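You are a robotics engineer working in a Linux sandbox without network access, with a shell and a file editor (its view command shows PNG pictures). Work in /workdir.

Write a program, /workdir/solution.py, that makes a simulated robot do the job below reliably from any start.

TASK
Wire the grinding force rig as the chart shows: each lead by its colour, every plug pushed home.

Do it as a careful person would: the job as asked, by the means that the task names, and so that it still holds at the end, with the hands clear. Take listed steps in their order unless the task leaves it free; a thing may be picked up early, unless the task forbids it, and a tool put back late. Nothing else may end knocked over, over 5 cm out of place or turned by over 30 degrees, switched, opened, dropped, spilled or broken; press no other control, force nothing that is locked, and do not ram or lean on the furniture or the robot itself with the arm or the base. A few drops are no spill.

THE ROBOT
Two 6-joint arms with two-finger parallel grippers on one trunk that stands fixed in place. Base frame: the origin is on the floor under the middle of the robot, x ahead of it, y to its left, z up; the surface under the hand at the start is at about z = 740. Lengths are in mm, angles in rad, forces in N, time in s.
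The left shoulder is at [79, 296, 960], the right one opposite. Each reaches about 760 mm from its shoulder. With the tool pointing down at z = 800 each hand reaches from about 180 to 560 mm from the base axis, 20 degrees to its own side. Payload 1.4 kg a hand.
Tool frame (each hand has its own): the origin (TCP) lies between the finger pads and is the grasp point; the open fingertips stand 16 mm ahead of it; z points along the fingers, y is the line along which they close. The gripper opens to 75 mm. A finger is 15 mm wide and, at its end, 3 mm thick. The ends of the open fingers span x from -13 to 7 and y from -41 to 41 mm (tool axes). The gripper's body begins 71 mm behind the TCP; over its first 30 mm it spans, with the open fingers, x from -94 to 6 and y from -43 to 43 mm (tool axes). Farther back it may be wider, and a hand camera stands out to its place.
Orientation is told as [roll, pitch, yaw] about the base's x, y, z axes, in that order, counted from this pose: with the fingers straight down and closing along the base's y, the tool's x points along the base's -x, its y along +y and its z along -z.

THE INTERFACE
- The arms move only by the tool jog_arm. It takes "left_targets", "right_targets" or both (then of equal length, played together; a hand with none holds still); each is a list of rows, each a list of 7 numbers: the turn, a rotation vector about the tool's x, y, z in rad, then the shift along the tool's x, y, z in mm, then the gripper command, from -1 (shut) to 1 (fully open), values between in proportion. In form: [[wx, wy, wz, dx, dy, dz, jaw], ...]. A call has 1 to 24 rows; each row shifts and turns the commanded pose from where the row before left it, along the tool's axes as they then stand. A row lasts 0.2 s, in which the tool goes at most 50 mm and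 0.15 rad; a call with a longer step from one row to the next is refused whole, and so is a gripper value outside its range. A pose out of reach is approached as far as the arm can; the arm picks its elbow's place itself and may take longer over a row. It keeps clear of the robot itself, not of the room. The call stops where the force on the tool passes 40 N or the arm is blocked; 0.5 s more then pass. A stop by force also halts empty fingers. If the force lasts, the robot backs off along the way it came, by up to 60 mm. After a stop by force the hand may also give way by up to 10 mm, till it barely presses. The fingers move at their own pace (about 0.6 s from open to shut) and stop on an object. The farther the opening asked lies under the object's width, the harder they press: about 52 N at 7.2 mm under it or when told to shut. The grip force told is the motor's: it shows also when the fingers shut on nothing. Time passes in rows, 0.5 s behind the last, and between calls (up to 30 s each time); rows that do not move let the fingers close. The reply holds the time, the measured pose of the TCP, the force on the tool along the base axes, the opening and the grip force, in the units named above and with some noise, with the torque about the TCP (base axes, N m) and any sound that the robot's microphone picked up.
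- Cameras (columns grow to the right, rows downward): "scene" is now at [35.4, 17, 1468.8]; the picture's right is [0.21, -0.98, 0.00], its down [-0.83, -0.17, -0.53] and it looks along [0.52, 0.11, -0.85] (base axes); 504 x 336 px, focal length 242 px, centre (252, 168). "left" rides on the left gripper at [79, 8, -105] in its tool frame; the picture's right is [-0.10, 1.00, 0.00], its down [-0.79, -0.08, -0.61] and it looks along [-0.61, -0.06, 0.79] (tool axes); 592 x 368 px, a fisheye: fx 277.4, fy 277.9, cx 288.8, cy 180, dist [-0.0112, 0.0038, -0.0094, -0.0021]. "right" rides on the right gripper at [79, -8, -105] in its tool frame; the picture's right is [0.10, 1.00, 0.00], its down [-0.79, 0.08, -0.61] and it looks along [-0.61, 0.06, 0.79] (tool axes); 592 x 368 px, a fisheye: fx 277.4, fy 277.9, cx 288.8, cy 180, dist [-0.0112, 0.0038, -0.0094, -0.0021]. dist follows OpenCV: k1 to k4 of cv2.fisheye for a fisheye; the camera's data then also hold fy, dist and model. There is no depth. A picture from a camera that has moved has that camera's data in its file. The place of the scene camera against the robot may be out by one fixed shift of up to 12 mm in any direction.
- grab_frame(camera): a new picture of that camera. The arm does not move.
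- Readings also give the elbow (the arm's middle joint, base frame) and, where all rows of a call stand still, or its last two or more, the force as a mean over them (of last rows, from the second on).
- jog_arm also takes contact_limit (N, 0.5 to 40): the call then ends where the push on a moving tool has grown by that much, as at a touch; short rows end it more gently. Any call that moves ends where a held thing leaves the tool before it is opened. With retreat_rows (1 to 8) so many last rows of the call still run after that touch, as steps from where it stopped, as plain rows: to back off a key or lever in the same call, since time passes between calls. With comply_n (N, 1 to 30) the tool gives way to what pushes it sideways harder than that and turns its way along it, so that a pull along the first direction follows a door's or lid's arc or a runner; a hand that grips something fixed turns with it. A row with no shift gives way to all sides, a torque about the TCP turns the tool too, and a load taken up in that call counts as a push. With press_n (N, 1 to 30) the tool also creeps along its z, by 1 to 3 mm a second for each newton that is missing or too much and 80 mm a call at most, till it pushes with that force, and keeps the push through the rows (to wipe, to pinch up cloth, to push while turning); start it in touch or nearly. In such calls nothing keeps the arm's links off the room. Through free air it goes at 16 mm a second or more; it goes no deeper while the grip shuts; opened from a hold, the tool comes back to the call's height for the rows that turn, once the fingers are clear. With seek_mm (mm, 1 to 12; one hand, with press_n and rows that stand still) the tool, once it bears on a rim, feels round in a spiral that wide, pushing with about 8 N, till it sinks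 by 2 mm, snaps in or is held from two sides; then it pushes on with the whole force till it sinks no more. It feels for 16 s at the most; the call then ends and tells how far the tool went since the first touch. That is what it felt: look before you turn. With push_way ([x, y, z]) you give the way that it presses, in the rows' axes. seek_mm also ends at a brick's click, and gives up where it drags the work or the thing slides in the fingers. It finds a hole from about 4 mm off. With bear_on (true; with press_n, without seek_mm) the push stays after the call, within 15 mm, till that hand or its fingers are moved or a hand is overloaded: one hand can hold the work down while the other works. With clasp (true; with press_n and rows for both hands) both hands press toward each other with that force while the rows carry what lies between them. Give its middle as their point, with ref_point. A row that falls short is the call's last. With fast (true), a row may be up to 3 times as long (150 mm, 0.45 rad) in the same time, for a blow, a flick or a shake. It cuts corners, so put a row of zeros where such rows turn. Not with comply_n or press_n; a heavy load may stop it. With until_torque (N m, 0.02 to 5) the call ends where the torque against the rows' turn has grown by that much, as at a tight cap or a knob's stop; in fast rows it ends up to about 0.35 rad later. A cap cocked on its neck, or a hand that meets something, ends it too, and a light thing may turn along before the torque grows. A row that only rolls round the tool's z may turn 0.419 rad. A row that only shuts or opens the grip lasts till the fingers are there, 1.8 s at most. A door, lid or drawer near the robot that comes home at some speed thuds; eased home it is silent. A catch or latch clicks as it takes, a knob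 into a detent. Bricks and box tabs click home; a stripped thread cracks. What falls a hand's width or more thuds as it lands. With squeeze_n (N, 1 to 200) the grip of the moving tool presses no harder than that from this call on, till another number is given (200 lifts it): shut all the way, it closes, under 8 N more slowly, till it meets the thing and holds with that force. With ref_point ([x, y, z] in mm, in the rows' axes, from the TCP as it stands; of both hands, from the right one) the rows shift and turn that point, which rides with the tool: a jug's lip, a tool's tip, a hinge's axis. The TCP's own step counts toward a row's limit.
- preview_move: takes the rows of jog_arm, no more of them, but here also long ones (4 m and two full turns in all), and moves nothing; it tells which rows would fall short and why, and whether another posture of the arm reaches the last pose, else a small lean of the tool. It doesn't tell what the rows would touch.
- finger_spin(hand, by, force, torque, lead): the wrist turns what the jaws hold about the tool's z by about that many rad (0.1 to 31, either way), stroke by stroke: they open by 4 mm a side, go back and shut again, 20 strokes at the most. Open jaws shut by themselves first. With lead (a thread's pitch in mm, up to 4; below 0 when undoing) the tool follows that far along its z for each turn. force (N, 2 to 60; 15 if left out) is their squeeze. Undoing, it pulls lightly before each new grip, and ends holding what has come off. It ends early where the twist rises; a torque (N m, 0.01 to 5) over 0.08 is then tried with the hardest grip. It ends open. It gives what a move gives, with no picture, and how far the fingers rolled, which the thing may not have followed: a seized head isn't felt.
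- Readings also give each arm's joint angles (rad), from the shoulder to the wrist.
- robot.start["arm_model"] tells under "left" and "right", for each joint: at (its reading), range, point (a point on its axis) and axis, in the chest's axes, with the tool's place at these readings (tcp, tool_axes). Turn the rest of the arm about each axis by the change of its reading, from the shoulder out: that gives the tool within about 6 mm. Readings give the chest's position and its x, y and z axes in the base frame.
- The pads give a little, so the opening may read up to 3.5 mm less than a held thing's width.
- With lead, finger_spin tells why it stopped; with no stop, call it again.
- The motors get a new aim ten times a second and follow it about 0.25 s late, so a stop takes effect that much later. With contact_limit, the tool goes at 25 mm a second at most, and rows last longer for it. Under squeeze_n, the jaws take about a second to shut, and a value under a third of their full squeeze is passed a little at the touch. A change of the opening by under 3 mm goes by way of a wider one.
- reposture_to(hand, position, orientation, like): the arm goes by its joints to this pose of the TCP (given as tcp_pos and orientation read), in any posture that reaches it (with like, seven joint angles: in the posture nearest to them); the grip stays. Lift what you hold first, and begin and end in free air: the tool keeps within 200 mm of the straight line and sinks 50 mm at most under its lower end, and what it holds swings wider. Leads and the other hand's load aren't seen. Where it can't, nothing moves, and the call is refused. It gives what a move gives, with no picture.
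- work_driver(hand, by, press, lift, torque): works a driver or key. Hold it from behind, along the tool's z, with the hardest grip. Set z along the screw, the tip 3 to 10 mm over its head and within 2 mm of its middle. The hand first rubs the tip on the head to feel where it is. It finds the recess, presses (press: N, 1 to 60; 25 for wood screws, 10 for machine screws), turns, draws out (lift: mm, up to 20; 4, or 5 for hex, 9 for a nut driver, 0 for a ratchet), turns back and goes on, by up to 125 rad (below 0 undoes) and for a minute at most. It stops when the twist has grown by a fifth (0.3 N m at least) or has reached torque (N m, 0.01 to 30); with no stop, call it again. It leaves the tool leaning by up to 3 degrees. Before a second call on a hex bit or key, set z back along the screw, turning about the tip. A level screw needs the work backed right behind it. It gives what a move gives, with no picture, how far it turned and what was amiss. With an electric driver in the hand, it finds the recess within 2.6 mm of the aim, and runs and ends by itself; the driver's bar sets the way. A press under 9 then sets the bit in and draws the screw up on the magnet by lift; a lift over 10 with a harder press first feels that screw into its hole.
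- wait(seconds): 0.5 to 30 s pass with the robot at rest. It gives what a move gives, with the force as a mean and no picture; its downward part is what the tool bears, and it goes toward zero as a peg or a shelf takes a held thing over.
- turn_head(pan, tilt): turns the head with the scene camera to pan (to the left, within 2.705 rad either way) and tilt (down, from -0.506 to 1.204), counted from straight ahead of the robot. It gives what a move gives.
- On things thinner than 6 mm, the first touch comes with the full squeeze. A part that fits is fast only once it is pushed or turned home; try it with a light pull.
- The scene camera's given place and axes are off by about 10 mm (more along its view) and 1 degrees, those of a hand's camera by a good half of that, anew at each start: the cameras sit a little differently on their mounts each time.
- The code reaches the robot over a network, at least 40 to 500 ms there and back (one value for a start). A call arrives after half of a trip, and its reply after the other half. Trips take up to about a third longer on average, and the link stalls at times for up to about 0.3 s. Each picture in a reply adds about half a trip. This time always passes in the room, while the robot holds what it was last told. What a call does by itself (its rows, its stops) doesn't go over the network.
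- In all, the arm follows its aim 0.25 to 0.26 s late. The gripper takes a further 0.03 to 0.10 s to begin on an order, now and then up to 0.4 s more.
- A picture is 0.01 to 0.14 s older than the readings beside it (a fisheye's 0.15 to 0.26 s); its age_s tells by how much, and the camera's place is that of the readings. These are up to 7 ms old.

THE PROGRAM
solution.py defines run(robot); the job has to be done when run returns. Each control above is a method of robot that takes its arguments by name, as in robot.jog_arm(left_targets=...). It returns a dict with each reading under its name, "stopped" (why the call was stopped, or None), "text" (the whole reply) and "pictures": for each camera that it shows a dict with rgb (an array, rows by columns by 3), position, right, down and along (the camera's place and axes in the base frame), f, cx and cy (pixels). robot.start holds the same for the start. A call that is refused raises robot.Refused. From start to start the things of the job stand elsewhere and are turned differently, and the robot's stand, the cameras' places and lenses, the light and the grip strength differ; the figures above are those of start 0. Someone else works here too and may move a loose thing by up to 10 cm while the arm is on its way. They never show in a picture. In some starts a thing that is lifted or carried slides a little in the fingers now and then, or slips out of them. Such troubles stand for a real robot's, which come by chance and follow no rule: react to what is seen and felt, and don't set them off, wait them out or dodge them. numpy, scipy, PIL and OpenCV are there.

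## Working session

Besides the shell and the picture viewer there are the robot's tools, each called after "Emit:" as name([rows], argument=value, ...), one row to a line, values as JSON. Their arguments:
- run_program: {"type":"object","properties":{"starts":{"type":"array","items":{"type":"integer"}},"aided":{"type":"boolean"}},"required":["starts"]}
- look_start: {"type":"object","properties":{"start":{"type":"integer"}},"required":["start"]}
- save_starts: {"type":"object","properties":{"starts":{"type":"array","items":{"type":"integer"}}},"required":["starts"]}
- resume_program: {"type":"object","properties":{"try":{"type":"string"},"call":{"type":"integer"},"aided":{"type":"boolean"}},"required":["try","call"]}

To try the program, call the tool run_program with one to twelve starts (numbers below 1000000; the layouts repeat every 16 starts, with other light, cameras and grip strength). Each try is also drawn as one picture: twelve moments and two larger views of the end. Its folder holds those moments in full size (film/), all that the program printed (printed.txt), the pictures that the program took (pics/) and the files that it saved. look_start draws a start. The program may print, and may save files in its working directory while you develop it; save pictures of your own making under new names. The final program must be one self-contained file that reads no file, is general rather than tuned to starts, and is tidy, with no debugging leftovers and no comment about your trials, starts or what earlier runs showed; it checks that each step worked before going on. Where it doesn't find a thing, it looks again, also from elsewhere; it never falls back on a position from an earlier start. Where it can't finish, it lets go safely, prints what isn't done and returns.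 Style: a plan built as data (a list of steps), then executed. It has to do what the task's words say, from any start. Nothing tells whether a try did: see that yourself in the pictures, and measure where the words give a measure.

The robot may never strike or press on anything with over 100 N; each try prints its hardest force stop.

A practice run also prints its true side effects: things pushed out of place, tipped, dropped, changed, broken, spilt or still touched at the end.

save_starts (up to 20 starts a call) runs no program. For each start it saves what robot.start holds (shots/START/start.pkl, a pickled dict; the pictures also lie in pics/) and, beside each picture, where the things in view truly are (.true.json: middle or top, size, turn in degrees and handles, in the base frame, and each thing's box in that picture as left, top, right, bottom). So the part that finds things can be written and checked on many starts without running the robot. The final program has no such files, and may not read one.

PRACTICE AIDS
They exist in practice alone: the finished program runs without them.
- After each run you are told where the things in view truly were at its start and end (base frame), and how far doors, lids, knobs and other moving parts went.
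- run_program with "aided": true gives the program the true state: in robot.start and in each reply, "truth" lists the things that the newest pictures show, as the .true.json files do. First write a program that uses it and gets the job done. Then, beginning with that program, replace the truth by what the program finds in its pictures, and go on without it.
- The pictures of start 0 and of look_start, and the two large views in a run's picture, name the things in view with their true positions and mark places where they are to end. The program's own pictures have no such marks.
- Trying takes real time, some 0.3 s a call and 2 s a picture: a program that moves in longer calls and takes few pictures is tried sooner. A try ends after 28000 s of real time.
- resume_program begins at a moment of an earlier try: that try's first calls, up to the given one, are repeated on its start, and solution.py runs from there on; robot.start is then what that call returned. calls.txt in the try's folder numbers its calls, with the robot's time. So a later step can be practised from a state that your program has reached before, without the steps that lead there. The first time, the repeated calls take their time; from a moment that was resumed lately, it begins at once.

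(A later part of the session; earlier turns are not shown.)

```bash
cd /workdir && cat src/p6*.py
```

```text
# ---------------------------------------------------------------- the job

FINGERTIP = np.array([5.5, 0.0, 16.0])  # the fingers' rear corner, which is lowest when they are swung forward
PITCH = 0.65                            # swung this far, the fingers bring a plug home without meeting the panel
PLUG_WIDTH = 11.8                       # the opening read with a barrel in the fingers
EMPTY_WIDTH = 0.7                       # and the most that is read with nothing in them
DEPTH_HOME = 10.0                       # how deep the pin goes
PUSHES = (6, 8.5, 10.5, 12)             # a harder push would slide the device
ROCKING = ((0, 0), (1, 0), (0, 1), (-1, 0), (0, -1), (1, 0), (0, 0), (0, 0))

Grasp = namedtuple("Grasp", "yaw pitch roll opening")
Pinch = namedtuple("Pinch", "cost spot yaw reach grasp")
Step = namedtuple("Step", "action arguments tries")


def grasp_pose(spot, grasp, height=0.0):
    """The hand's pose with its fingertips this far over the bench, on either side of a spot."""
    rot = attitude(grasp.yaw, grasp.pitch, grasp.roll)
    upward = attitude(grasp.yaw, 0, grasp.roll) @ -UP
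    lowest = TABLE + height + (grasp.opening / 2 + 2) * abs(np.sin(grasp.roll))
    corner = spot - 6.5 * heading(grasp.yaw) + upward * (lowest - spot[2]) / upward[2]
    return corner - rot @ FINGERTIP, rot


def side_for(sockets):
    return next(side for side, devices in DEVICES_OF.items() if all(device in devices for device, _ in sockets))


class Job:
    """The steps of the plan, and what they know of the bench."""

    def __init__(self, robot):
        self.robot = robot
        self.arms = {side: Arm(robot, side) for side in DEVICES_OF}
        self.rig = Rig()
        self.loose = {colour: [] for colour in CHART}
        self.lengths = dict.fromkeys(CHART, SHORTEST_LEAD)
        self.misses = dict.fromkeys(CHART, 0)
        self.gripped = []
        self.parked, self.surveyed, self.doubtful = set(), set(), set()

    def free_sockets(self, colour):
        return [socket for socket in CHART[colour] if socket not in self.rig.plugged]

    # ------------------------------------------------------------ getting about

    def clearance(self, poses, opening, hold=None):
        points = hand_points(opening)
        if hold:
            points = np.vstack([points, hold.tip, cylinder(hold.centre, hold.axis, BARREL_RADIUS, -15, 15)[::5]])
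        return self.rig.distance(np.array([p + points @ rot.T for p, rot in poses])).min()

    def travel(self, arm, goal, hold=None, rest=1, low=False):
        """Go to a pose by the lowest way that keeps clear of the rig; over the cables, unless told to stay low."""
        start, laden = arm.pose, arm.opening == 0
        opening = max(arm.opening, arm.width)
        needed = min(15.0, self.clearance([start, goal], opening, hold) - 3)
        ways = [(0, 815), (40, 815), (0, 850), (40, 850)] + [(80, 830), (0, 930), (80, 930)] * (not laden)
        if low or apart(start[0], goal[0]) < 60 or min(start[0][2], goal[0][2]) > 815:
            ways.insert(0, (0, 0))
        best = None
        for back, height in ways:
            way = [(np.array([p[0] - back, p[1], max(p[2], height)]), rot) for p, rot in (start, goal)] + [goal]
            between = [(p0 + (p1 - p0) * k, turn(turn_between(rot0, rot1) * k) @ rot0)
                       for (p0, rot0), (p1, rot1) in zip([start] + way, way) for k in np.linspace(0.1, 1, 10)]
            room = self.clearance(between, opening, hold)
            better = (best is None or room > best[0]) and not any(arm.meets_trunk(*pose, -6) for pose in between[10:])
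            if better and all(arm.solve(*pose, exact=False) is not None for pose in between[9::5]):
                best = room, way
                if room >= needed:
                    break
        if best is None or best[0] < min(needed, 3):
            raise Trouble(f"no clear way for the {arm.side} arm")
        way = [pose for pose, last in zip(best[1], [start] + best[1])
               if pose is goal or np.linalg.norm(pose[0] - last[0]) + 99 * np.linalg.norm(pose[1] - last[1]) > 4]
        arm.go(*way, rest=rest, step=15 if low else 25 if laden else 40)
        if not laden and arm.astray:
            print('   ASTRAY', arm.command[0] - arm.reading[0], goal[0], self.robot.n, file=self.robot.out) #D
            arm.start_afresh()
            raise Trouble(f"the {arm.side} arm did not get to {np.round(goal[0])}")

    def park(self, side):
        arm = self.arms[side]
        if side not in self.parked:
            self.travel(arm, (np.array([200.0, arm.sign * 560, 1000]), attitude(arm.sign * 0.9, 0.3)), rest=0)
            self.parked.add(side)

    def use(self, side):
        """An arm to work with, the other being out of its way."""
        self.park("left" if side == "right" else "right")
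        self.parked.discard(side)
        return self.arms[side]

    def put_down(self, arm, spot, grasp, height=45, low=False):
        self.travel(arm, grasp_pose(spot, grasp, height), rest=0, low=low)
        arm.go(grasp_pose(spot, grasp, 3), step=12)
        arm.set_opening(grasp.opening + 4)
        arm.go(grasp_pose(spot, grasp, 50), rest=0, step=15)

    def let_go(self, arm):
        """If the hand is shut, put what it holds back where it lay, and open it."""
        try:
            if arm.opening == 0 and arm.width > EMPTY_WIDTH:
                self.put_down(arm, *self.gripped[-1])
        finally:
            if arm.opening == 0:
                arm.set_opening(26.0)

    # ------------------------------------------------------------ looking at the rig

    def look_at(self, arm, device, swing, rise, pitch, roll=0.0):
        """A picture of a device's front, from swing to its left and from rise above; None if out of reach."""
        middle, yaw = on_front(self.rig.poses[device], 0.0), self.rig.poses[device][2] / 2
        rot = attitude(yaw + 1.25 * swing, pitch, roll)
        arm.opening = 75.0
        for distance in (250, 290, 340):
            camera = middle + distance * (np.sin(rise) * UP - np.cos(rise) * heading(yaw + swing))
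            pose = camera - rot @ arm.mount[0], rot
            if arm.solve(*pose) is not None and self.clearance([pose], 75) > 30:
                self.travel(arm, pose)
                return arm.look()
        return None

    def scan(self, arm):
        """Pictures of the row of devices from well above, one after the other."""
        arm.opening = 75.0
        for x, y, z in (360, 350, 930), (360, 100, 930), (400, 230, 910), (400, 0, 920), (400, 450, 910), (300, 230, 940):
            self.travel(arm, (np.array([x, arm.sign * y, z], float), attitude(0, 0.6)))
            yield arm.look()

    def survey(self, side):
        """Find this arm's devices and calibrate the arm on their sockets."""
        arm, rig, devices, views = self.use(side), self.rig, DEVICES_OF[side], []

        def calibrate():
            sightings = [seen for view in views for seen in rig.sightings(view) if seen.device in rig.poses]
            if not sightings:
                raise Trouble("no socket is to be seen")
            others = {device: pose for device, pose in rig.poses.items() if device not in devices and self.surveyed}
            misfit = rig.calibrate(arm, sightings, find_fingertips(views), sorted({seen.device for seen in sightings}))
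            rig.poses.update(others)
            return sightings, misfit

        for view in self.scan(arm):
            views.append(view)
            for seen in rig.sightings(view):
                if seen.device not in rig.poses:
                    rig.place_roughly(seen)
            if len(views) > 1 and set(devices) <= set(rig.poses):
                break
        else:
            raise Trouble("not found: " + ", ".join(sorted(set(devices) - set(rig.poses))))
        for device in devices:
            calibrate()
            for angles in ((0.65, 0.55, 0.45, -0.25), (0, 0.36, 0.75, 0), (-0.65, 0.5, 0.6, 0.25))[::-arm.sign]:
                views += filter(None, [self.look_at(arm, device, *angles)])
        sightings, misfit = calibrate()
        print(side, len(views), len(sightings), np.round(np.sort(misfit)[[len(misfit)//2,-3,-2,-1]], 2), rig.poses) #D
        self.robot.extra.append((side, arm.errors.copy(), {k: v.copy() for k, v in rig.poses.items()})) #D
        if np.median(misfit) > 1.0:
            raise Trouble(f"the {side} arm's pictures do not agree")
        if "heat probe" in devices:
            probe = [seen for seen in sightings if seen.device == "heat probe"]
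            rig.face(sorted(probe, key=lambda seen: apart(seen.view.place, rig.poses["heat probe"]))[:4])
        self.doubtful |= {seen.device for seen, off in zip(sightings, misfit) if off > 5 and seen.device in devices}
        self.surveyed.add(side)

    def relocate(self, arm, device):
        """Find a device again that may have been moved: from near by, else from above first."""
        rig, before = self.rig, self.rig.poses[device]
        free = sum((device, label) not in rig.plugged for label in RIG[device].sockets)
        print('   relocate', device) #D

        def whole(views):
            return (seen for view in views if view for seen in rig.sightings(view)
                    if seen.device == device and len(seen.offsets) == free)

        def close_looks():
            return list(whole(self.look_at(arm, device, swing, 0.55, 0.55) for swing in (0.45, 0, -0.45)))

        if free:
            sightings = close_looks()
            first = next(whole(self.scan(arm)), None) if len(sightings) < 2 else None
            if first:
                rig.place_roughly(first)
                sightings = close_looks()
            if len(sightings) > 1:
                rig.follow(sightings, (30.0, 30.0, 0.2))
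            if len(sightings) < 2 or max(map(rig.misplaced, sightings)) > 6:
                rig.poses[device] = before
                raise Trouble(f"the {device} is not found again")
            if free == 1:
                rig.face(sightings)
        print('   moved', rig.poses[device] - before) #D
        self.doubtful.discard(device)

    def inspect(self, side):
        """Check that each plug on this arm's side still sits in its socket."""
        arm = self.use(side)
        for device in DEVICES_OF[side]:
            unseen = [socket for socket, colour in self.rig.plugged.items()
                      if socket[0] == device and side_for(CHART[colour]) == side]
            for angles in ((0, 0.7, 0.2), (0.4, 0.6, 0.35), (-0.4, 0.6, 0.35)):
                view = self.look_at(arm, device, *angles) if unseen else None
                if view:
                    unseen = [socket for socket in unseen
                              if not seated(view, *self.rig.socket(socket), self.rig.plugged[socket])]
            for socket in unseen:
                print('   UNSEATED', socket) #D
                del self.rig.plugged[socket]
                self.doubtful.add(device)

    # ------------------------------------------------------------ looking at the leads

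    def plugs_on(self, bench, colour):
        """The plugs in view that may be a lead's loose ends."""
        if not self.free_sockets(colour):
            return []
        anchor = self.anchor(colour)
        return [plug for plug in bench.plugs(colour) if anchor is None or apart(plug.centre, anchor) < LONGEST_LEAD]

    def look_down(self, arm, spot, height=225):
        """Look at the bench round a spot from above, and note the plugs there."""
        arm.opening = 75.0
        outward = bearing(spot - arm.chain.points[0])
        for nearer, share, higher, pitch in product((0, 50, 100, 170), (0.4, 0.9), (0, 40, 80), (0.1, 0.3, 0.5)):
            rot = attitude(share * outward, pitch)
            camera = spot - nearer * heading(outward)
            camera += (height + higher) * (UP - heading(share * outward) / np.tan(1.28 - pitch))
            pose = camera - rot @ arm.mount[0], rot
            if self.clearance([pose], 75) > 20 and arm.solve(*pose) is not None:
                self.travel(arm, pose)
                break
        else:
            raise Trouble(f"the {arm.side} arm cannot look at {np.round(spot)}")
        view = arm.look()
        self.doubtful |= {seen.device for seen in self.rig.sightings(view)
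                          if seen.device in DEVICES_OF[arm.side] and self.rig.misplaced(seen) > 10}
        bench = Bench(view, self.rig, spot, 260.0, 1.2)
        for colour, known in self.loose.items():
            found = self.plugs_on(bench, colour)
            plugs = sorted(found + [plug for plug in known if not bench.shows(plug.centre)], key=lambda plug: -plug.score)
            self.loose[colour] = [plug for k, plug in enumerate(plugs)
                                  if all(apart(plug.centre, other.centre) > 30 for other in plugs[:k])]
        return bench

    def search(self, side):
        """Look over this arm's side of the bench for the leads."""
        arm = self.use(side)
        for y in (20, 250, 470):
            self.look_down(arm, np.array([340.0, arm.sign * y, LYING_Z]), 250)
        for colour, plugs in self.loose.items():
            if len(plugs) > 1:
                self.lengths[colour] = np.clip(apart(plugs[0].centre, plugs[1].centre), SHORTEST_LEAD, LONGEST_LEAD)
        print({c: [(p.centre[:2].round().tolist(), round(np.degrees(p.yaw)), round(float(p.score), 2)) for p in l] for c, l in self.loose.items()}) #D

    def forget(self, colour, gone):
        self.loose[colour] = [plug for plug in self.loose[colour] if apart(plug.centre, gone.centre) > 30]

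    def anchor(self, colour):
        """Where a lead's cable leaves its plugged end, if it has one."""
        for socket in CHART[colour]:
            if socket in self.rig.plugged:
                point, yaw = self.rig.socket(socket)
                return point - 40 * heading(yaw)
        return None

    def find(self, arm, colour):
        """Look from place to place for a loose end of a lead; a hidden plug is guessed from its cable."""
        middle, courses = np.mean([self.rig.socket(socket)[0] for socket in CHART[colour]], 0), []
        for x, aside in ((380, 0), (380, -200), (380, 200), (470, -120), (470, 120), (280, 0), (380, -400), (380, 400)):
            bench = self.look_down(arm, np.array([x, np.clip(middle[1] + aside, -560, 560), LYING_Z]), 250)
            if self.loose[colour]:
                return
            courses += bench.courses(colour)
        if not courses:
            raise Trouble(f"the {colour} lead is not found")
        course, anchor = max(courses, key=len), self.anchor(colour)
        course = max((course, course[::-1]), key=lambda way: apart(way[-1], middle if anchor is None else anchor))
        yaw = bearing(course[-1] - course[-4])
        self.loose[colour] = [Plug(course[-1] + BOOT_END * heading(yaw), yaw, 0.0)]

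    def examine(self, arm, colour, guess):
        """A close look at a plug: the bench round it, and the plug as it lies now.
< truncated lines 287-425 >
...return sorted(options, key=lambda option: option[0])

    def plan_shift(self, arm, bench, wide, colour, plug):
        """The cheapest pinch and place after which the plug can be taken."""
        bench = max((bench, wide), key=lambda view: min(len(view.tail(colour, plug)), 24))
        ways = []
        for pinch in sorted(self.pinches(arm, bench, colour, plug), key=lambda pinch: pinch.cost)[:10]:
            for cost, target, new, spin in self.places(wide, colour, plug, pinch)[:400]:
                yaw, laid = wrap(pinch.yaw + spin), pinch.grasp._replace(yaw=pinch.grasp.yaw + spin)
                if ways and pinch.cost + cost / 4 > ways[-1][0]:
                    break
                if (abs(yaw) < 2.1 and self.fits(arm, new, laid, 10)
                        and self.fits(arm, target, Grasp(yaw, PITCH, 0, 26), 20)
                        and self.fits(arm, target, Grasp(yaw + 0.3 * np.sign(yaw), PITCH, 0, 26))):
                    ways.append((pinch.cost + cost / 4, pinch, new, laid, Plug(target, yaw, 0.5)))
                    break
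        if not ways:
            raise Trouble(f"there is no way to lay the {colour} plug free")
        print('   SHIFT', colour, ways[-1], 'call', self.robot.n) #D
        return ways[-1][1:]

    def shift(self, arm, bench, colour, plug):
        """Draw a lead's end out to where its plug can be taken."""
        wide = self.look_down(arm, np.array([min(plug.centre[0], 370.0), plug.centre[1], LYING_Z]), 300)
        pinch, new, laid, expected = self.plan_shift(arm, bench, wide, colour, plug)
        arm.opening = pinch.grasp.opening
        self.travel(arm, grasp_pose(pinch.spot, pinch.grasp, 45), rest=0)
        self.close_on(arm, pinch.spot, pinch.grasp, 5 if pinch.reach else PLUG_WIDTH)
        print('   width', arm.width) #D
        if arm.width < EMPTY_WIDTH:
            raise Trouble(f"the fingers missed the {colour} lead")
        height = 18 if wide.headroom(colour, np.linspace(pinch.spot, new, 30)).min() > 20 else 55
        arm.go(grasp_pose(pinch.spot, pinch.grasp, height), rest=0, step=12)
        arm.look() #D
        self.forget(colour, plug)
        self.loose[colour].insert(0, expected)
        self.put_down(arm, new, laid, height, low=True)

    def nudge(self, arm, device, end, angle):
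        """Push a device's front corner back with the shut fingers, so that it swings about the corner opposite."""
        corner, along, back = self.rig.corner(device, end)
        spot, tip, rot = corner + 28 * along + 55 * UP, FINGERTIP * UP, attitude(bearing(back), 1.1)
        ready = spot - 25 * back - rot @ tip, rot
        arm.opening = 0.0
        self.travel(arm, ready)
        arm.creep(tip, spot, back, (15, 8, 3))
        force, gone = 8, 0.0
        while force < 27 and gone < angle * (RIG[device].width - 28):
            at = arm.where(tip) * [1, 1, 0] + spot[2] * UP
            q = arm.aim(at + 2 * back - rot @ tip, rot, arm.slack, exact=False)
            if arm.trace([q + arm.lead_for(q, force * unit(back - 0.33 * along), tip)] * 2):
                break
            last, gone = gone, max(gone, (arm.where(tip) - spot) @ back + 3)
            print('   nudge', force, gone, (arm.where(tip) - spot) @ along, arm.where(tip)[2] - spot[2], arm.force) #D
            force += 2 * (gone < last + 1)
        arm.go((arm.pose[0] - 25 * back, rot))
        self.relocate(arm, device)

    def uncover(self, colour):
        """If a device stands on a lead, swing it off the lead by as little as will do."""
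        rig, plugs = self.rig, self.loose[colour][:2]
        line = np.linspace(plugs[0].centre, plugs[-1].centre, 60) if plugs else None
        if not plugs or rig.distance(line).min() > 20:
            return
        nearest = line[rig.distance(line).argmin()]
        device, end = min(product(rig.poses, (-1, 1)), key=lambda corner: apart(rig.corner(*corner)[0], nearest))
        arm, box = self.use(side_for([(device, None)])), RIG[device]
        first_yaw, limit = rig.poses[device][2], min(0.44, 86 / np.hypot(box.width, box.depth))
        for _ in range(7):
            corner = rig.corner(device, end)
            if not self.look_down(arm, corner[0] + BARREL_RADIUS * UP).runs_under(colour, *corner):
                return
            angle = min(0.11, limit - abs(rig.poses[device][2] - first_yaw))
            print('   UNDER', device, end, angle, 'pic', len(self.robot.log) - 1) #D
            if angle < 0.02:
                break
            self.nudge(arm, device, end, angle)
        raise Trouble(f"the {device} stands on the {colour} lead")

    # ------------------------------------------------------------ plugging in

    def sight_socket(self, arm, hold, socket, roll, gap):
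        """Hold the plug this far before its socket and look between the fingers; return the ring's place and the hold."""
        device, label = socket
        camera = arm.camera_mount(arm.errors)[0]
        for aside in (0, 4, -4):
            point, yaw = self.rig.socket(socket)
            ring = hold.tip + gap * hold.axis
            aside += camera[1] * (1 - np.linalg.norm(ring - camera) / np.linalg.norm(hold.centre - camera))
            goal = point - aside * attitude(yaw, hold.pitch, roll)[:, 1] - 4 * UP
            self.travel(arm, hold.pose(goal - (gap + 6) * heading(yaw), yaw, roll), hold, rest=0)
            arm.creep(hold.tip, goal, heading(yaw), (gap + 3, gap))
            self.check_grip(arm, self.colour_of(socket))
            view = arm.look()
            self.robot.extra.append(('aim', len(self.robot.log) - 1, socket, gap, point, yaw)) #D
            hold = hold.as_seen(view)
            pixel = ring_near(view, point, yaw, 7)
            print('   ring score', round(view.ring_score, 2)) #D
            sightings = [seen for seen in self.rig.sightings(view) if seen.device == device and self.rig.misplaced(seen) < 8]
            if pixel is not None:
                sightings.append(Sighting(view, device, np.array([RIG[device].sockets[label]], float), pixel[None]))
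            if sightings:
                self.rig.follow(sightings)
            if pixel is not None:
                point, yaw = self.rig.socket(socket)
                print('   ring', view.on_plane(pixel, point, heading(yaw)) - point, point - self.robot.extra[-1][4]) #D
                return view.on_plane(pixel, point, heading(yaw)), hold
        self.doubtful.add(device)
        raise Trouble(f"socket {label} of the {device} is not where it was")

    @staticmethod
    def colour_of(socket):
        return next(colour for colour, sockets in CHART.items() if socket in sockets)

    def push_home(self, arm, hold, point, yaw, roll):
        """Feed the pin in and rock the plug under a growing push; True once it is fast, else it is drawn out again."""
        inward = heading(yaw)

        def depth():
            return (arm.where(hold.tip) - point) @ inward

        def pushing(depth, force, swing=0.0, nod=0.0):
            q = arm.aim(*hold.pose(point + depth * inward, yaw + 0.07 * swing, roll, 0.06 * nod), arm.slack)
            return q + arm.lead_for(q, force * inward, hold.tip)

        def state(): #D
            d = arm.where(hold.tip) - point #D
            return np.array([d @ inward, d @ rightward(yaw), d[2]]), arm.width #D
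        short, aside = arm.creep(hold.tip, point, inward, (26, 17, 11, 7.5, 4.5))
        print('   before', *state()) #D
        if short > 5 or aside > 4:
            raise Trouble("something holds the plug back")
        arm.snapped = False
        arm.creep(hold.tip, point, inward, (2, -0.5, -3))
        print('   in', *state()) #D
        home = DEPTH_HOME
        for force in PUSHES:
            if arm.snapped or depth() > home + 8 or arm.width < PLUG_WIDTH - 1.5 or force > 9 and depth() < 3:
                break
            reached = min(depth() + 1, home)
            arm.trace([pushing(reached, force, *rock) for rock in ROCKING])
            if force == PUSHES[0]:
                home = np.clip(depth() + 4, DEPTH_HOME, DEPTH_HOME + 8)
            print('   push', force, *state()) #D
        reached = depth() - 2
        arm.trace([pushing(reached, force) for force in (5, 2, 0, 0)])
        print('   rest', *state()) #D
        if arm.snapped:
            return True
        arm.look() #D
        arm.trace([pushing(reached - 2 * k, -1, *rock) for k, rock in enumerate(ROCKING)])
        print('   out', *state()) #D
        if depth() > home - 3:
            arm.trace([pushing(depth(), 0)] * 2)
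            return True
        return False

    def plug_in(self, arm, hold, colour, socket):
        """Put the held plug into its socket, let go and see that it stays."""
        point, yaw = self.rig.socket(socket)
        roll = max((0, 0.15, -0.15, 0.3, -0.3), key=lambda roll: min(8, self.clearance(
            [hold.pose(point + depth * heading(yaw), yaw, roll) for depth in (-60, -25, 10)], 24)) - abs(roll))
        for gap in (80, 68, 56):
            if arm.solve(*hold.pose(point - (gap + 10) * heading(yaw), yaw, roll)) is not None:
                hold = self.sight_socket(arm, hold, socket, roll, gap)[1]
                break
        for aside, above in ((0, 0), (0, 0), (0, 1.8), (0, -1.8), (1.8, 0), (-1.8, 0)):
            point, hold = self.sight_socket(arm, hold, socket, roll, 42)
            yaw = self.rig.socket(socket)[1]
            if abs(hold.pitch - PITCH - 0.04) > 0.15:
                raise Trouble(f"the {colour} plug has turned in the fingers")
            if self.push_home(arm, hold, point + aside * rightward(yaw) + above * UP, yaw, roll):
                break
        else:
            raise Trouble(f"the {colour} plug does not go in")
        arm.set_opening(24.0)
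        p, rot = arm.pose
        arm.go((p + 25 * UP - 4 * heading(yaw), rot), (p + 55 * UP - 25 * heading(yaw), rot), step=15)
        self.robot.extra.append(('home', len(self.robot.log), socket, colour, point, yaw)) #D
        if not seated(arm.look(), point, yaw, colour):
            raise Trouble(f"the {colour} plug did not stay in")
        self.rig.plugged[socket] = colour

    def pairings(self, colour):
        """Each loose end with its socket; first the one whose move drags or, worse, pushes the other end least."""
        sockets = self.free_sockets(colour)
        plugs = sorted(self.loose[colour][:len(sockets)], key=lambda plug: -plug.centre[1])
        if len(plugs) == 1:
            return [(plugs[0], sockets[0 if np.sin(plugs[0].yaw) > 0 else -1])]

        def disturbance(end):
            point, yaw = self.rig.socket(sockets[end])
            span = apart(point - 120 * heading(yaw), plugs[1 - end].centre)
            return max(0.4 * (span - 0.9 * self.lengths[colour]), 0.7 * self.lengths[colour] - span)

        return [(plugs[end], sockets[end]) for end in sorted(range(len(plugs)), key=disturbance)]

    def connect(self, colour):
        """Plug in one more end of a lead, shifting it first if it cannot be taken as it lies."""
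        if not self.free_sockets(colour):
            return
        arm, shifts = self.use(side_for(CHART[colour])), 0
        for _ in range(6):
            for device in self.doubtful & set(DEVICES_OF[arm.side]):
                self.relocate(arm, device)
            if not self.loose[colour]:
                self.find(arm, colour)
            blocked = []
            for guess, socket in self.pairings(colour):
                bench, plug = self.examine(arm, colour, guess)
                if plug is None or self.doubtful & set(DEVICES_OF[arm.side]):
                    continue
                print(colour, socket, plug.centre, round(np.degrees(plug.yaw)), plug.score, 'call', self.robot.n, 'pic', len(self.robot.log) - 1) #D
                grasp = self.choose_grasp(arm, bench, colour, plug, patient=shifts < 3)
                if grasp and (shifts or self.misses[colour] % 3 < 2):
                    self.misses[colour] += 1
                    hold = self.take(arm, colour, plug, grasp)
                    self.plug_in(arm, hold, colour, socket)
                    self.drag(colour, plug, socket)
                    self.misses[colour] = 0
                    return
                blocked.append((bench, plug))
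            if blocked:
                bench, plug = blocked[(shifts + self.misses[colour]) % len(blocked)]
                shifts += 1
                self.shift(arm, bench, colour, plug)
        raise Trouble(f"no end of the {colour} lead can be taken")

    def drag(self, colour, taken, socket):
        """Forget a plug that has been taken, and guess where it will drag the lead's other end."""
        point, yaw = self.rig.socket(socket)
        held = (point - 110 * heading(yaw)) * [1, 1, 0] + LYING_Z * UP
        reach = 0.9 * self.lengths[colour]
        self.forget(colour, taken)
        self.loose[colour] = [plug._replace(centre=held + unit(plug.centre - held) * min(apart(plug.centre, held), reach))
                              for plug in self.loose[colour][:len(self.free_sockets(colour))]]

    # ------------------------------------------------------------ the plan

    def wiring_plan(self):
        """A step for each plug still loose.

        Leads near the devices go first, before other cables hang over them; those with a covered plug go last.
        """
        def rank(colour):
            plugs = self.loose[colour][:2]
            return any(plug.covered for plug in plugs), -np.mean([plug.centre[0] for plug in plugs] or [0])

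        colours = sorted((colour for colour in CHART if side_for(CHART[colour]) in self.surveyed), key=rank)
        return [Step(self.connect, (colour,), 4) for colour in colours for _ in self.free_sockets(colour)]

    def execute(self, plan):
        for action, arguments, tries in plan:
            for _ in range(tries):
                try:
                    action(*arguments)
                    break
                except (Trouble, self.robot.Refused) as trouble:
                    print(f"{action.__name__} {' '.join(arguments)}: {trouble}")
                    print('TROUBLE', action.__name__, arguments, trouble, file=self.robot.out) #D
                    for arm in self.arms.values():
                        with suppress(Trouble, self.robot.Refused):
                            self.let_go(arm)


def run(robot):
    job = Job(robot)
    job.execute([Step(action, (side,), 3) for side in DEVICES_OF for action in (job.survey, job.search)])
    job.execute([Step(job.uncover, (colour,), 1) for colour in CHART])
    for _ in range(3):
        plan = job.wiring_plan()
        if plan:
            job.execute(plan + [Step(job.inspect, (side,), 2) for side in sorted(job.surveyed)])
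    job.execute([Step(job.park, (side,), 3) for side in DEVICES_OF])
    for colour in CHART:
        for device, label in job.free_sockets(colour):
            print(f"Not done: the {colour} lead is not in socket {label} of the {device}.")
            print('NOT DONE', colour, device, label, file=robot.out) #D
```

```bash
cd /workdir && sed -n 283,430p src/p6_job.py
```

```text
        self.loose[colour] = [Plug(course[-1] + BOOT_END * heading(yaw), yaw, 0.0)]

    def examine(self, arm, colour, guess):
        """A close look at a plug: the bench round it, and the plug as it lies now.

        That is None if it is gone, and has a score of 0 if the cable ends there but no plug shows.
        """
        for _ in range(3):
            self.forget(colour, guess)
            bench = self.look_down(arm, guess.centre)
            near = [plug for plug in self.plugs_on(bench, colour) if apart(plug.centre, guess.centre) < 160]
            if not near:
                break
            plug = min(near, key=lambda plug: apart(plug.centre, guess.centre) - 150 * min(plug.score, 0.7))
            if apart(plug.centre, guess.centre) < 70 and bench.shows(plug.centre) or apart(plug.centre, guess.centre) < 15:
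                return bench, plug
            guess = plug
        self.forget(colour, guess)
        onward = bench.cable(colour, guess.centre - BOOT_END * heading(guess.yaw), guess.yaw)
        return bench, guess._replace(score=0.0) if len(bench.tail(colour, guess)) > 8 > len(onward) - 2 else None

    # ------------------------------------------------------------ taking and shifting

    def fits(self, arm, spot, grasp, room=4.0):
        poses = [grasp_pose(spot, grasp, height) for height in (0, 38)]
        return self.clearance(poses, grasp.opening) > room and all(arm.solve(*pose) is not None for pose in poses)

    def choose_grasp(self, arm, bench, colour, plug, patient):
        """A grasp from which the plug can go straight into its socket, or None."""
        print('   clutter', [bench.clutter(colour, plug.centre, plug.yaw, o, 7, 24) for o in (26, 23, 20)], bench.headroom(colour, bench.tail(colour, plug)[:7]).min(), plug.covered) #D
        if plug.score == 0 or patient and bench.headroom(colour, bench.tail(colour, plug)[:7]).min() < 3:
            return None
        for opening in (26, 23, 20):
            if bench.clutter(colour, plug.centre, plug.yaw, opening, 7, 24) <= (8 if patient else 60):
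                for room, roll in product((9, 5), (0, 0.12, -0.12, 0.22, -0.22)):
                    if self.fits(arm, plug.centre, Grasp(plug.yaw, PITCH, roll, opening), room):
                        return Grasp(plug.yaw, PITCH, roll, opening)
        return None

    def close_on(self, arm, spot, grasp, width):
        """Set the fingertips down on the bench on either side of a spot and shut them on a thing this wide.

        A rolled hand stands on one finger, so it is set down again when they are nearly shut.
        """
        down = attitude(grasp.yaw, 0, grasp.roll) @ UP
        self.gripped.append((spot, grasp))
        arm.go(grasp_pose(spot, grasp, 27), rest=0)

        def lower(opening, *steps):
            p, rot = grasp_pose(spot, grasp._replace(opening=opening))
            return arm.creep(FINGERTIP, p + rot @ FINGERTIP, down, *steps)[0]

        lower(grasp.opening, (20, 14, 8))
        in_air = arm.force
        for opening, gaps in [(grasp.opening, (4, 1))] + [(width + 5, (1,))] * (grasp.roll != 0):
            if opening != arm.opening:
                arm.set_opening(opening)
            for gap in (*gaps, -2, -4.5, -7):
                short = lower(opening, (gap,), gap + 3)
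                if short > (1.2 if gap < 0 else 3.5) or (in_air - arm.force) @ down > 9:
                    break
            print('   down', 0, 0, round(short + gap, 1), gap, arm.force, arm.command[0] - arm.reading[0], in_air[2]) #D
            if short + gap > 9:
                arm.go(grasp_pose(spot, grasp, 38), rest=0)
                raise Trouble("the fingers do not get down to the bench")
        arm.set_opening(0.0)

    def take(self, arm, colour, plug, grasp):
        """Pick a plug up by its barrel and return how it sits in the fingers."""
        arm.opening = grasp.opening
        self.travel(arm, grasp_pose(plug.centre, grasp, 38))
        near = Bench(arm.look(), self.rig, plug.centre, 90.0, 0.7).fit_plug(colour, plug.centre, plug.yaw)
        shift, turned = near.centre - plug.centre, wrap(near.yaw - plug.yaw)
        along, aside = shift @ heading(plug.yaw), shift @ rightward(plug.yaw)
        print('   near', round(along, 1), round(aside, 1), round(np.degrees(turned), 1), near.score) #D
        if near.score < 0.35 or abs(along) > 16 or abs(aside) > 8 or abs(turned) > 0.2:
            # The hand's own shadow can hide a plug, so a second look from above is believed.
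            if self.misses[colour] == 1:
                raise Trouble(f"the {colour} plug is not seen where it was")
            along = aside = turned = 0.0
        spot = plug.centre + 0.15 * along * heading(plug.yaw) + aside * rightward(plug.yaw)
        grasp = grasp._replace(yaw=plug.yaw + turned / 2)
        self.close_on(arm, spot, grasp, PLUG_WIDTH)
        p, rot = arm.pose
        level = unit(rot.T @ heading(grasp.yaw) * [1, 0, 1])
        centre = spot + ((p + rot @ FINGERTIP)[2] + 0.5 - TABLE) * UP * (grasp.roll == 0)
        hold = Hold(rot.T @ (centre - p) * [1, 0, 1], np.arctan2(level[2], -level[0]))
        self.check_grip(arm, colour)
        arm.go(grasp_pose(spot, grasp, 40), step=10)
        self.check_grip(arm, colour)
        self.robot.extra.append(('hold', len(self.robot.log), colour, tuple(hold), arm.width)) #D
        return hold.as_seen(arm.look())

    def check_grip(self, arm, colour):
        if abs(arm.width - PLUG_WIDTH) > 1.5:
            raise Trouble(f"the fingers do not hold the {colour} plug's barrel (opening {arm.width} mm)")

    def pinches(self, arm, bench, colour, plug):
        """The ways to pinch a lead's end, by its barrel or its cable; best near the plug but past hanging leads."""
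        course = bench.tail(colour, plug)[:int(min(self.lengths[colour] - 130, 190) / 6)]
        crossed = bench.headroom(colour, course) < 3
        parts = [(0, plug.centre, plug.yaw, (26, 22), 7, 24)] if plug.score > 0 else []
        parts += [(k, course[k], bearing(course[k - 2] - course[k + 2]), (28, 22, 16), 3, 14)
                  for k in range(4, len(course) - 2, 2)]
        for k, spot, yaw, openings, *size in parts:
            reach = BOOT_END + 6 * k if k else 0.0
            cost, opening = min((3 * bench.clutter(colour, spot, yaw, opening, *size) + 2 * (openings[0] - opening),
                                 opening) for opening in openings)
            cost += reach / 4 + 60 * crossed[k:].any() + 30 * sum(apart(spot, old) < 15 for old, _ in self.gripped[-4:])
            for about in (0, np.pi):
                for room, roll, pitch in product((10, 5), (0, 0.15, -0.15, 0.3, -0.3, 0.45, -0.45), (0.0, 0.35, 0.65)):
                    grasp = Grasp(wrap(yaw + about), pitch, roll, opening)
                    if abs(grasp.yaw) < 2.9 and self.fits(arm, spot, grasp, room):
                        yield Pinch(cost + 70 * abs(roll) + 6 * (10 - room) + 20 * pitch, spot, yaw, reach, grasp)
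                        break

    def places(self, bench, colour, plug, pinch):
        """Where the plug might be laid free, with the pinch's new spot and its turn; the best first."""
        anchor, steps = self.anchor(colour), np.arange(-210, 211, 15.0)
        targets = plane_grid(plug.centre, heading(0), rightward(0), steps, steps)
        room = bench.room(bench.others(colour) | ~bench.seen)
        own_room = bench.room(bench.beyond(colour, plug.centre, pinch.reach + 60))
        options = []
        for spin in np.linspace(-2.0, 2.0, 11):
            yaw = pinch.yaw + spin
            spots = targets - pinch.reach * heading(yaw)
            free, own = (np.min([bench.at(image, targets + along * heading(yaw)) for along in lengths], 0)
                         for image, lengths in ((room, np.linspace(-max(pinch.reach, 45), 20, 8)), (own_room, (-15, 20))))
            distance = self.rig.distance(targets)
            cost = (apart(spots, pinch.spot) + 45 * abs(spin) + 3 * np.maximum(25 - own, 0)
                    + 5 * np.maximum(35 - free, 0) + 20 * np.maximum(17 - free, 0) + 1.5 * np.maximum(100 - distance, 0))
            allowed = ((np.minimum(targets[..., 0] - 25, spots[..., 0]) > FARTHEST_EDGE - 5)
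                       & (distance > 55) & (apart(targets, plug.centre) + 60 * abs(spin) > 40))
            if pinch.reach:
                # A plug trails behind the pinch, the more so the more cable there is between them.
                askew = abs(wrap(bearing(plug.centre - spots) - yaw))
                cost += 60 * askew
                allowed &= (askew < 40 / pinch.reach) & (apart(spots, plug.centre) > 1.25 * pinch.reach)
            if anchor is not None:
                allowed &= apart(spots, anchor) < max(self.lengths[colour] - pinch.reach - 70, apart(pinch.spot, anchor))
                cost += 40 * np.maximum(abs(wrap(bearing(spots - anchor) - yaw)) - 0.8, 0) * (pinch.reach == 0)
            options += [(c, target, new, spin) for c, target, new in zip(cost[allowed], targets[allowed], spots[allowed])]
        return sorted(options, key=lambda option: option[0])

    def plan_shift(self, arm, bench, wide, colour, plug):
        """The cheapest pinch and place after which the plug can be taken."""
        bench = max((bench, wide), key=lambda view: min(len(view.tail(colour, plug)), 24))
        ways = []
```

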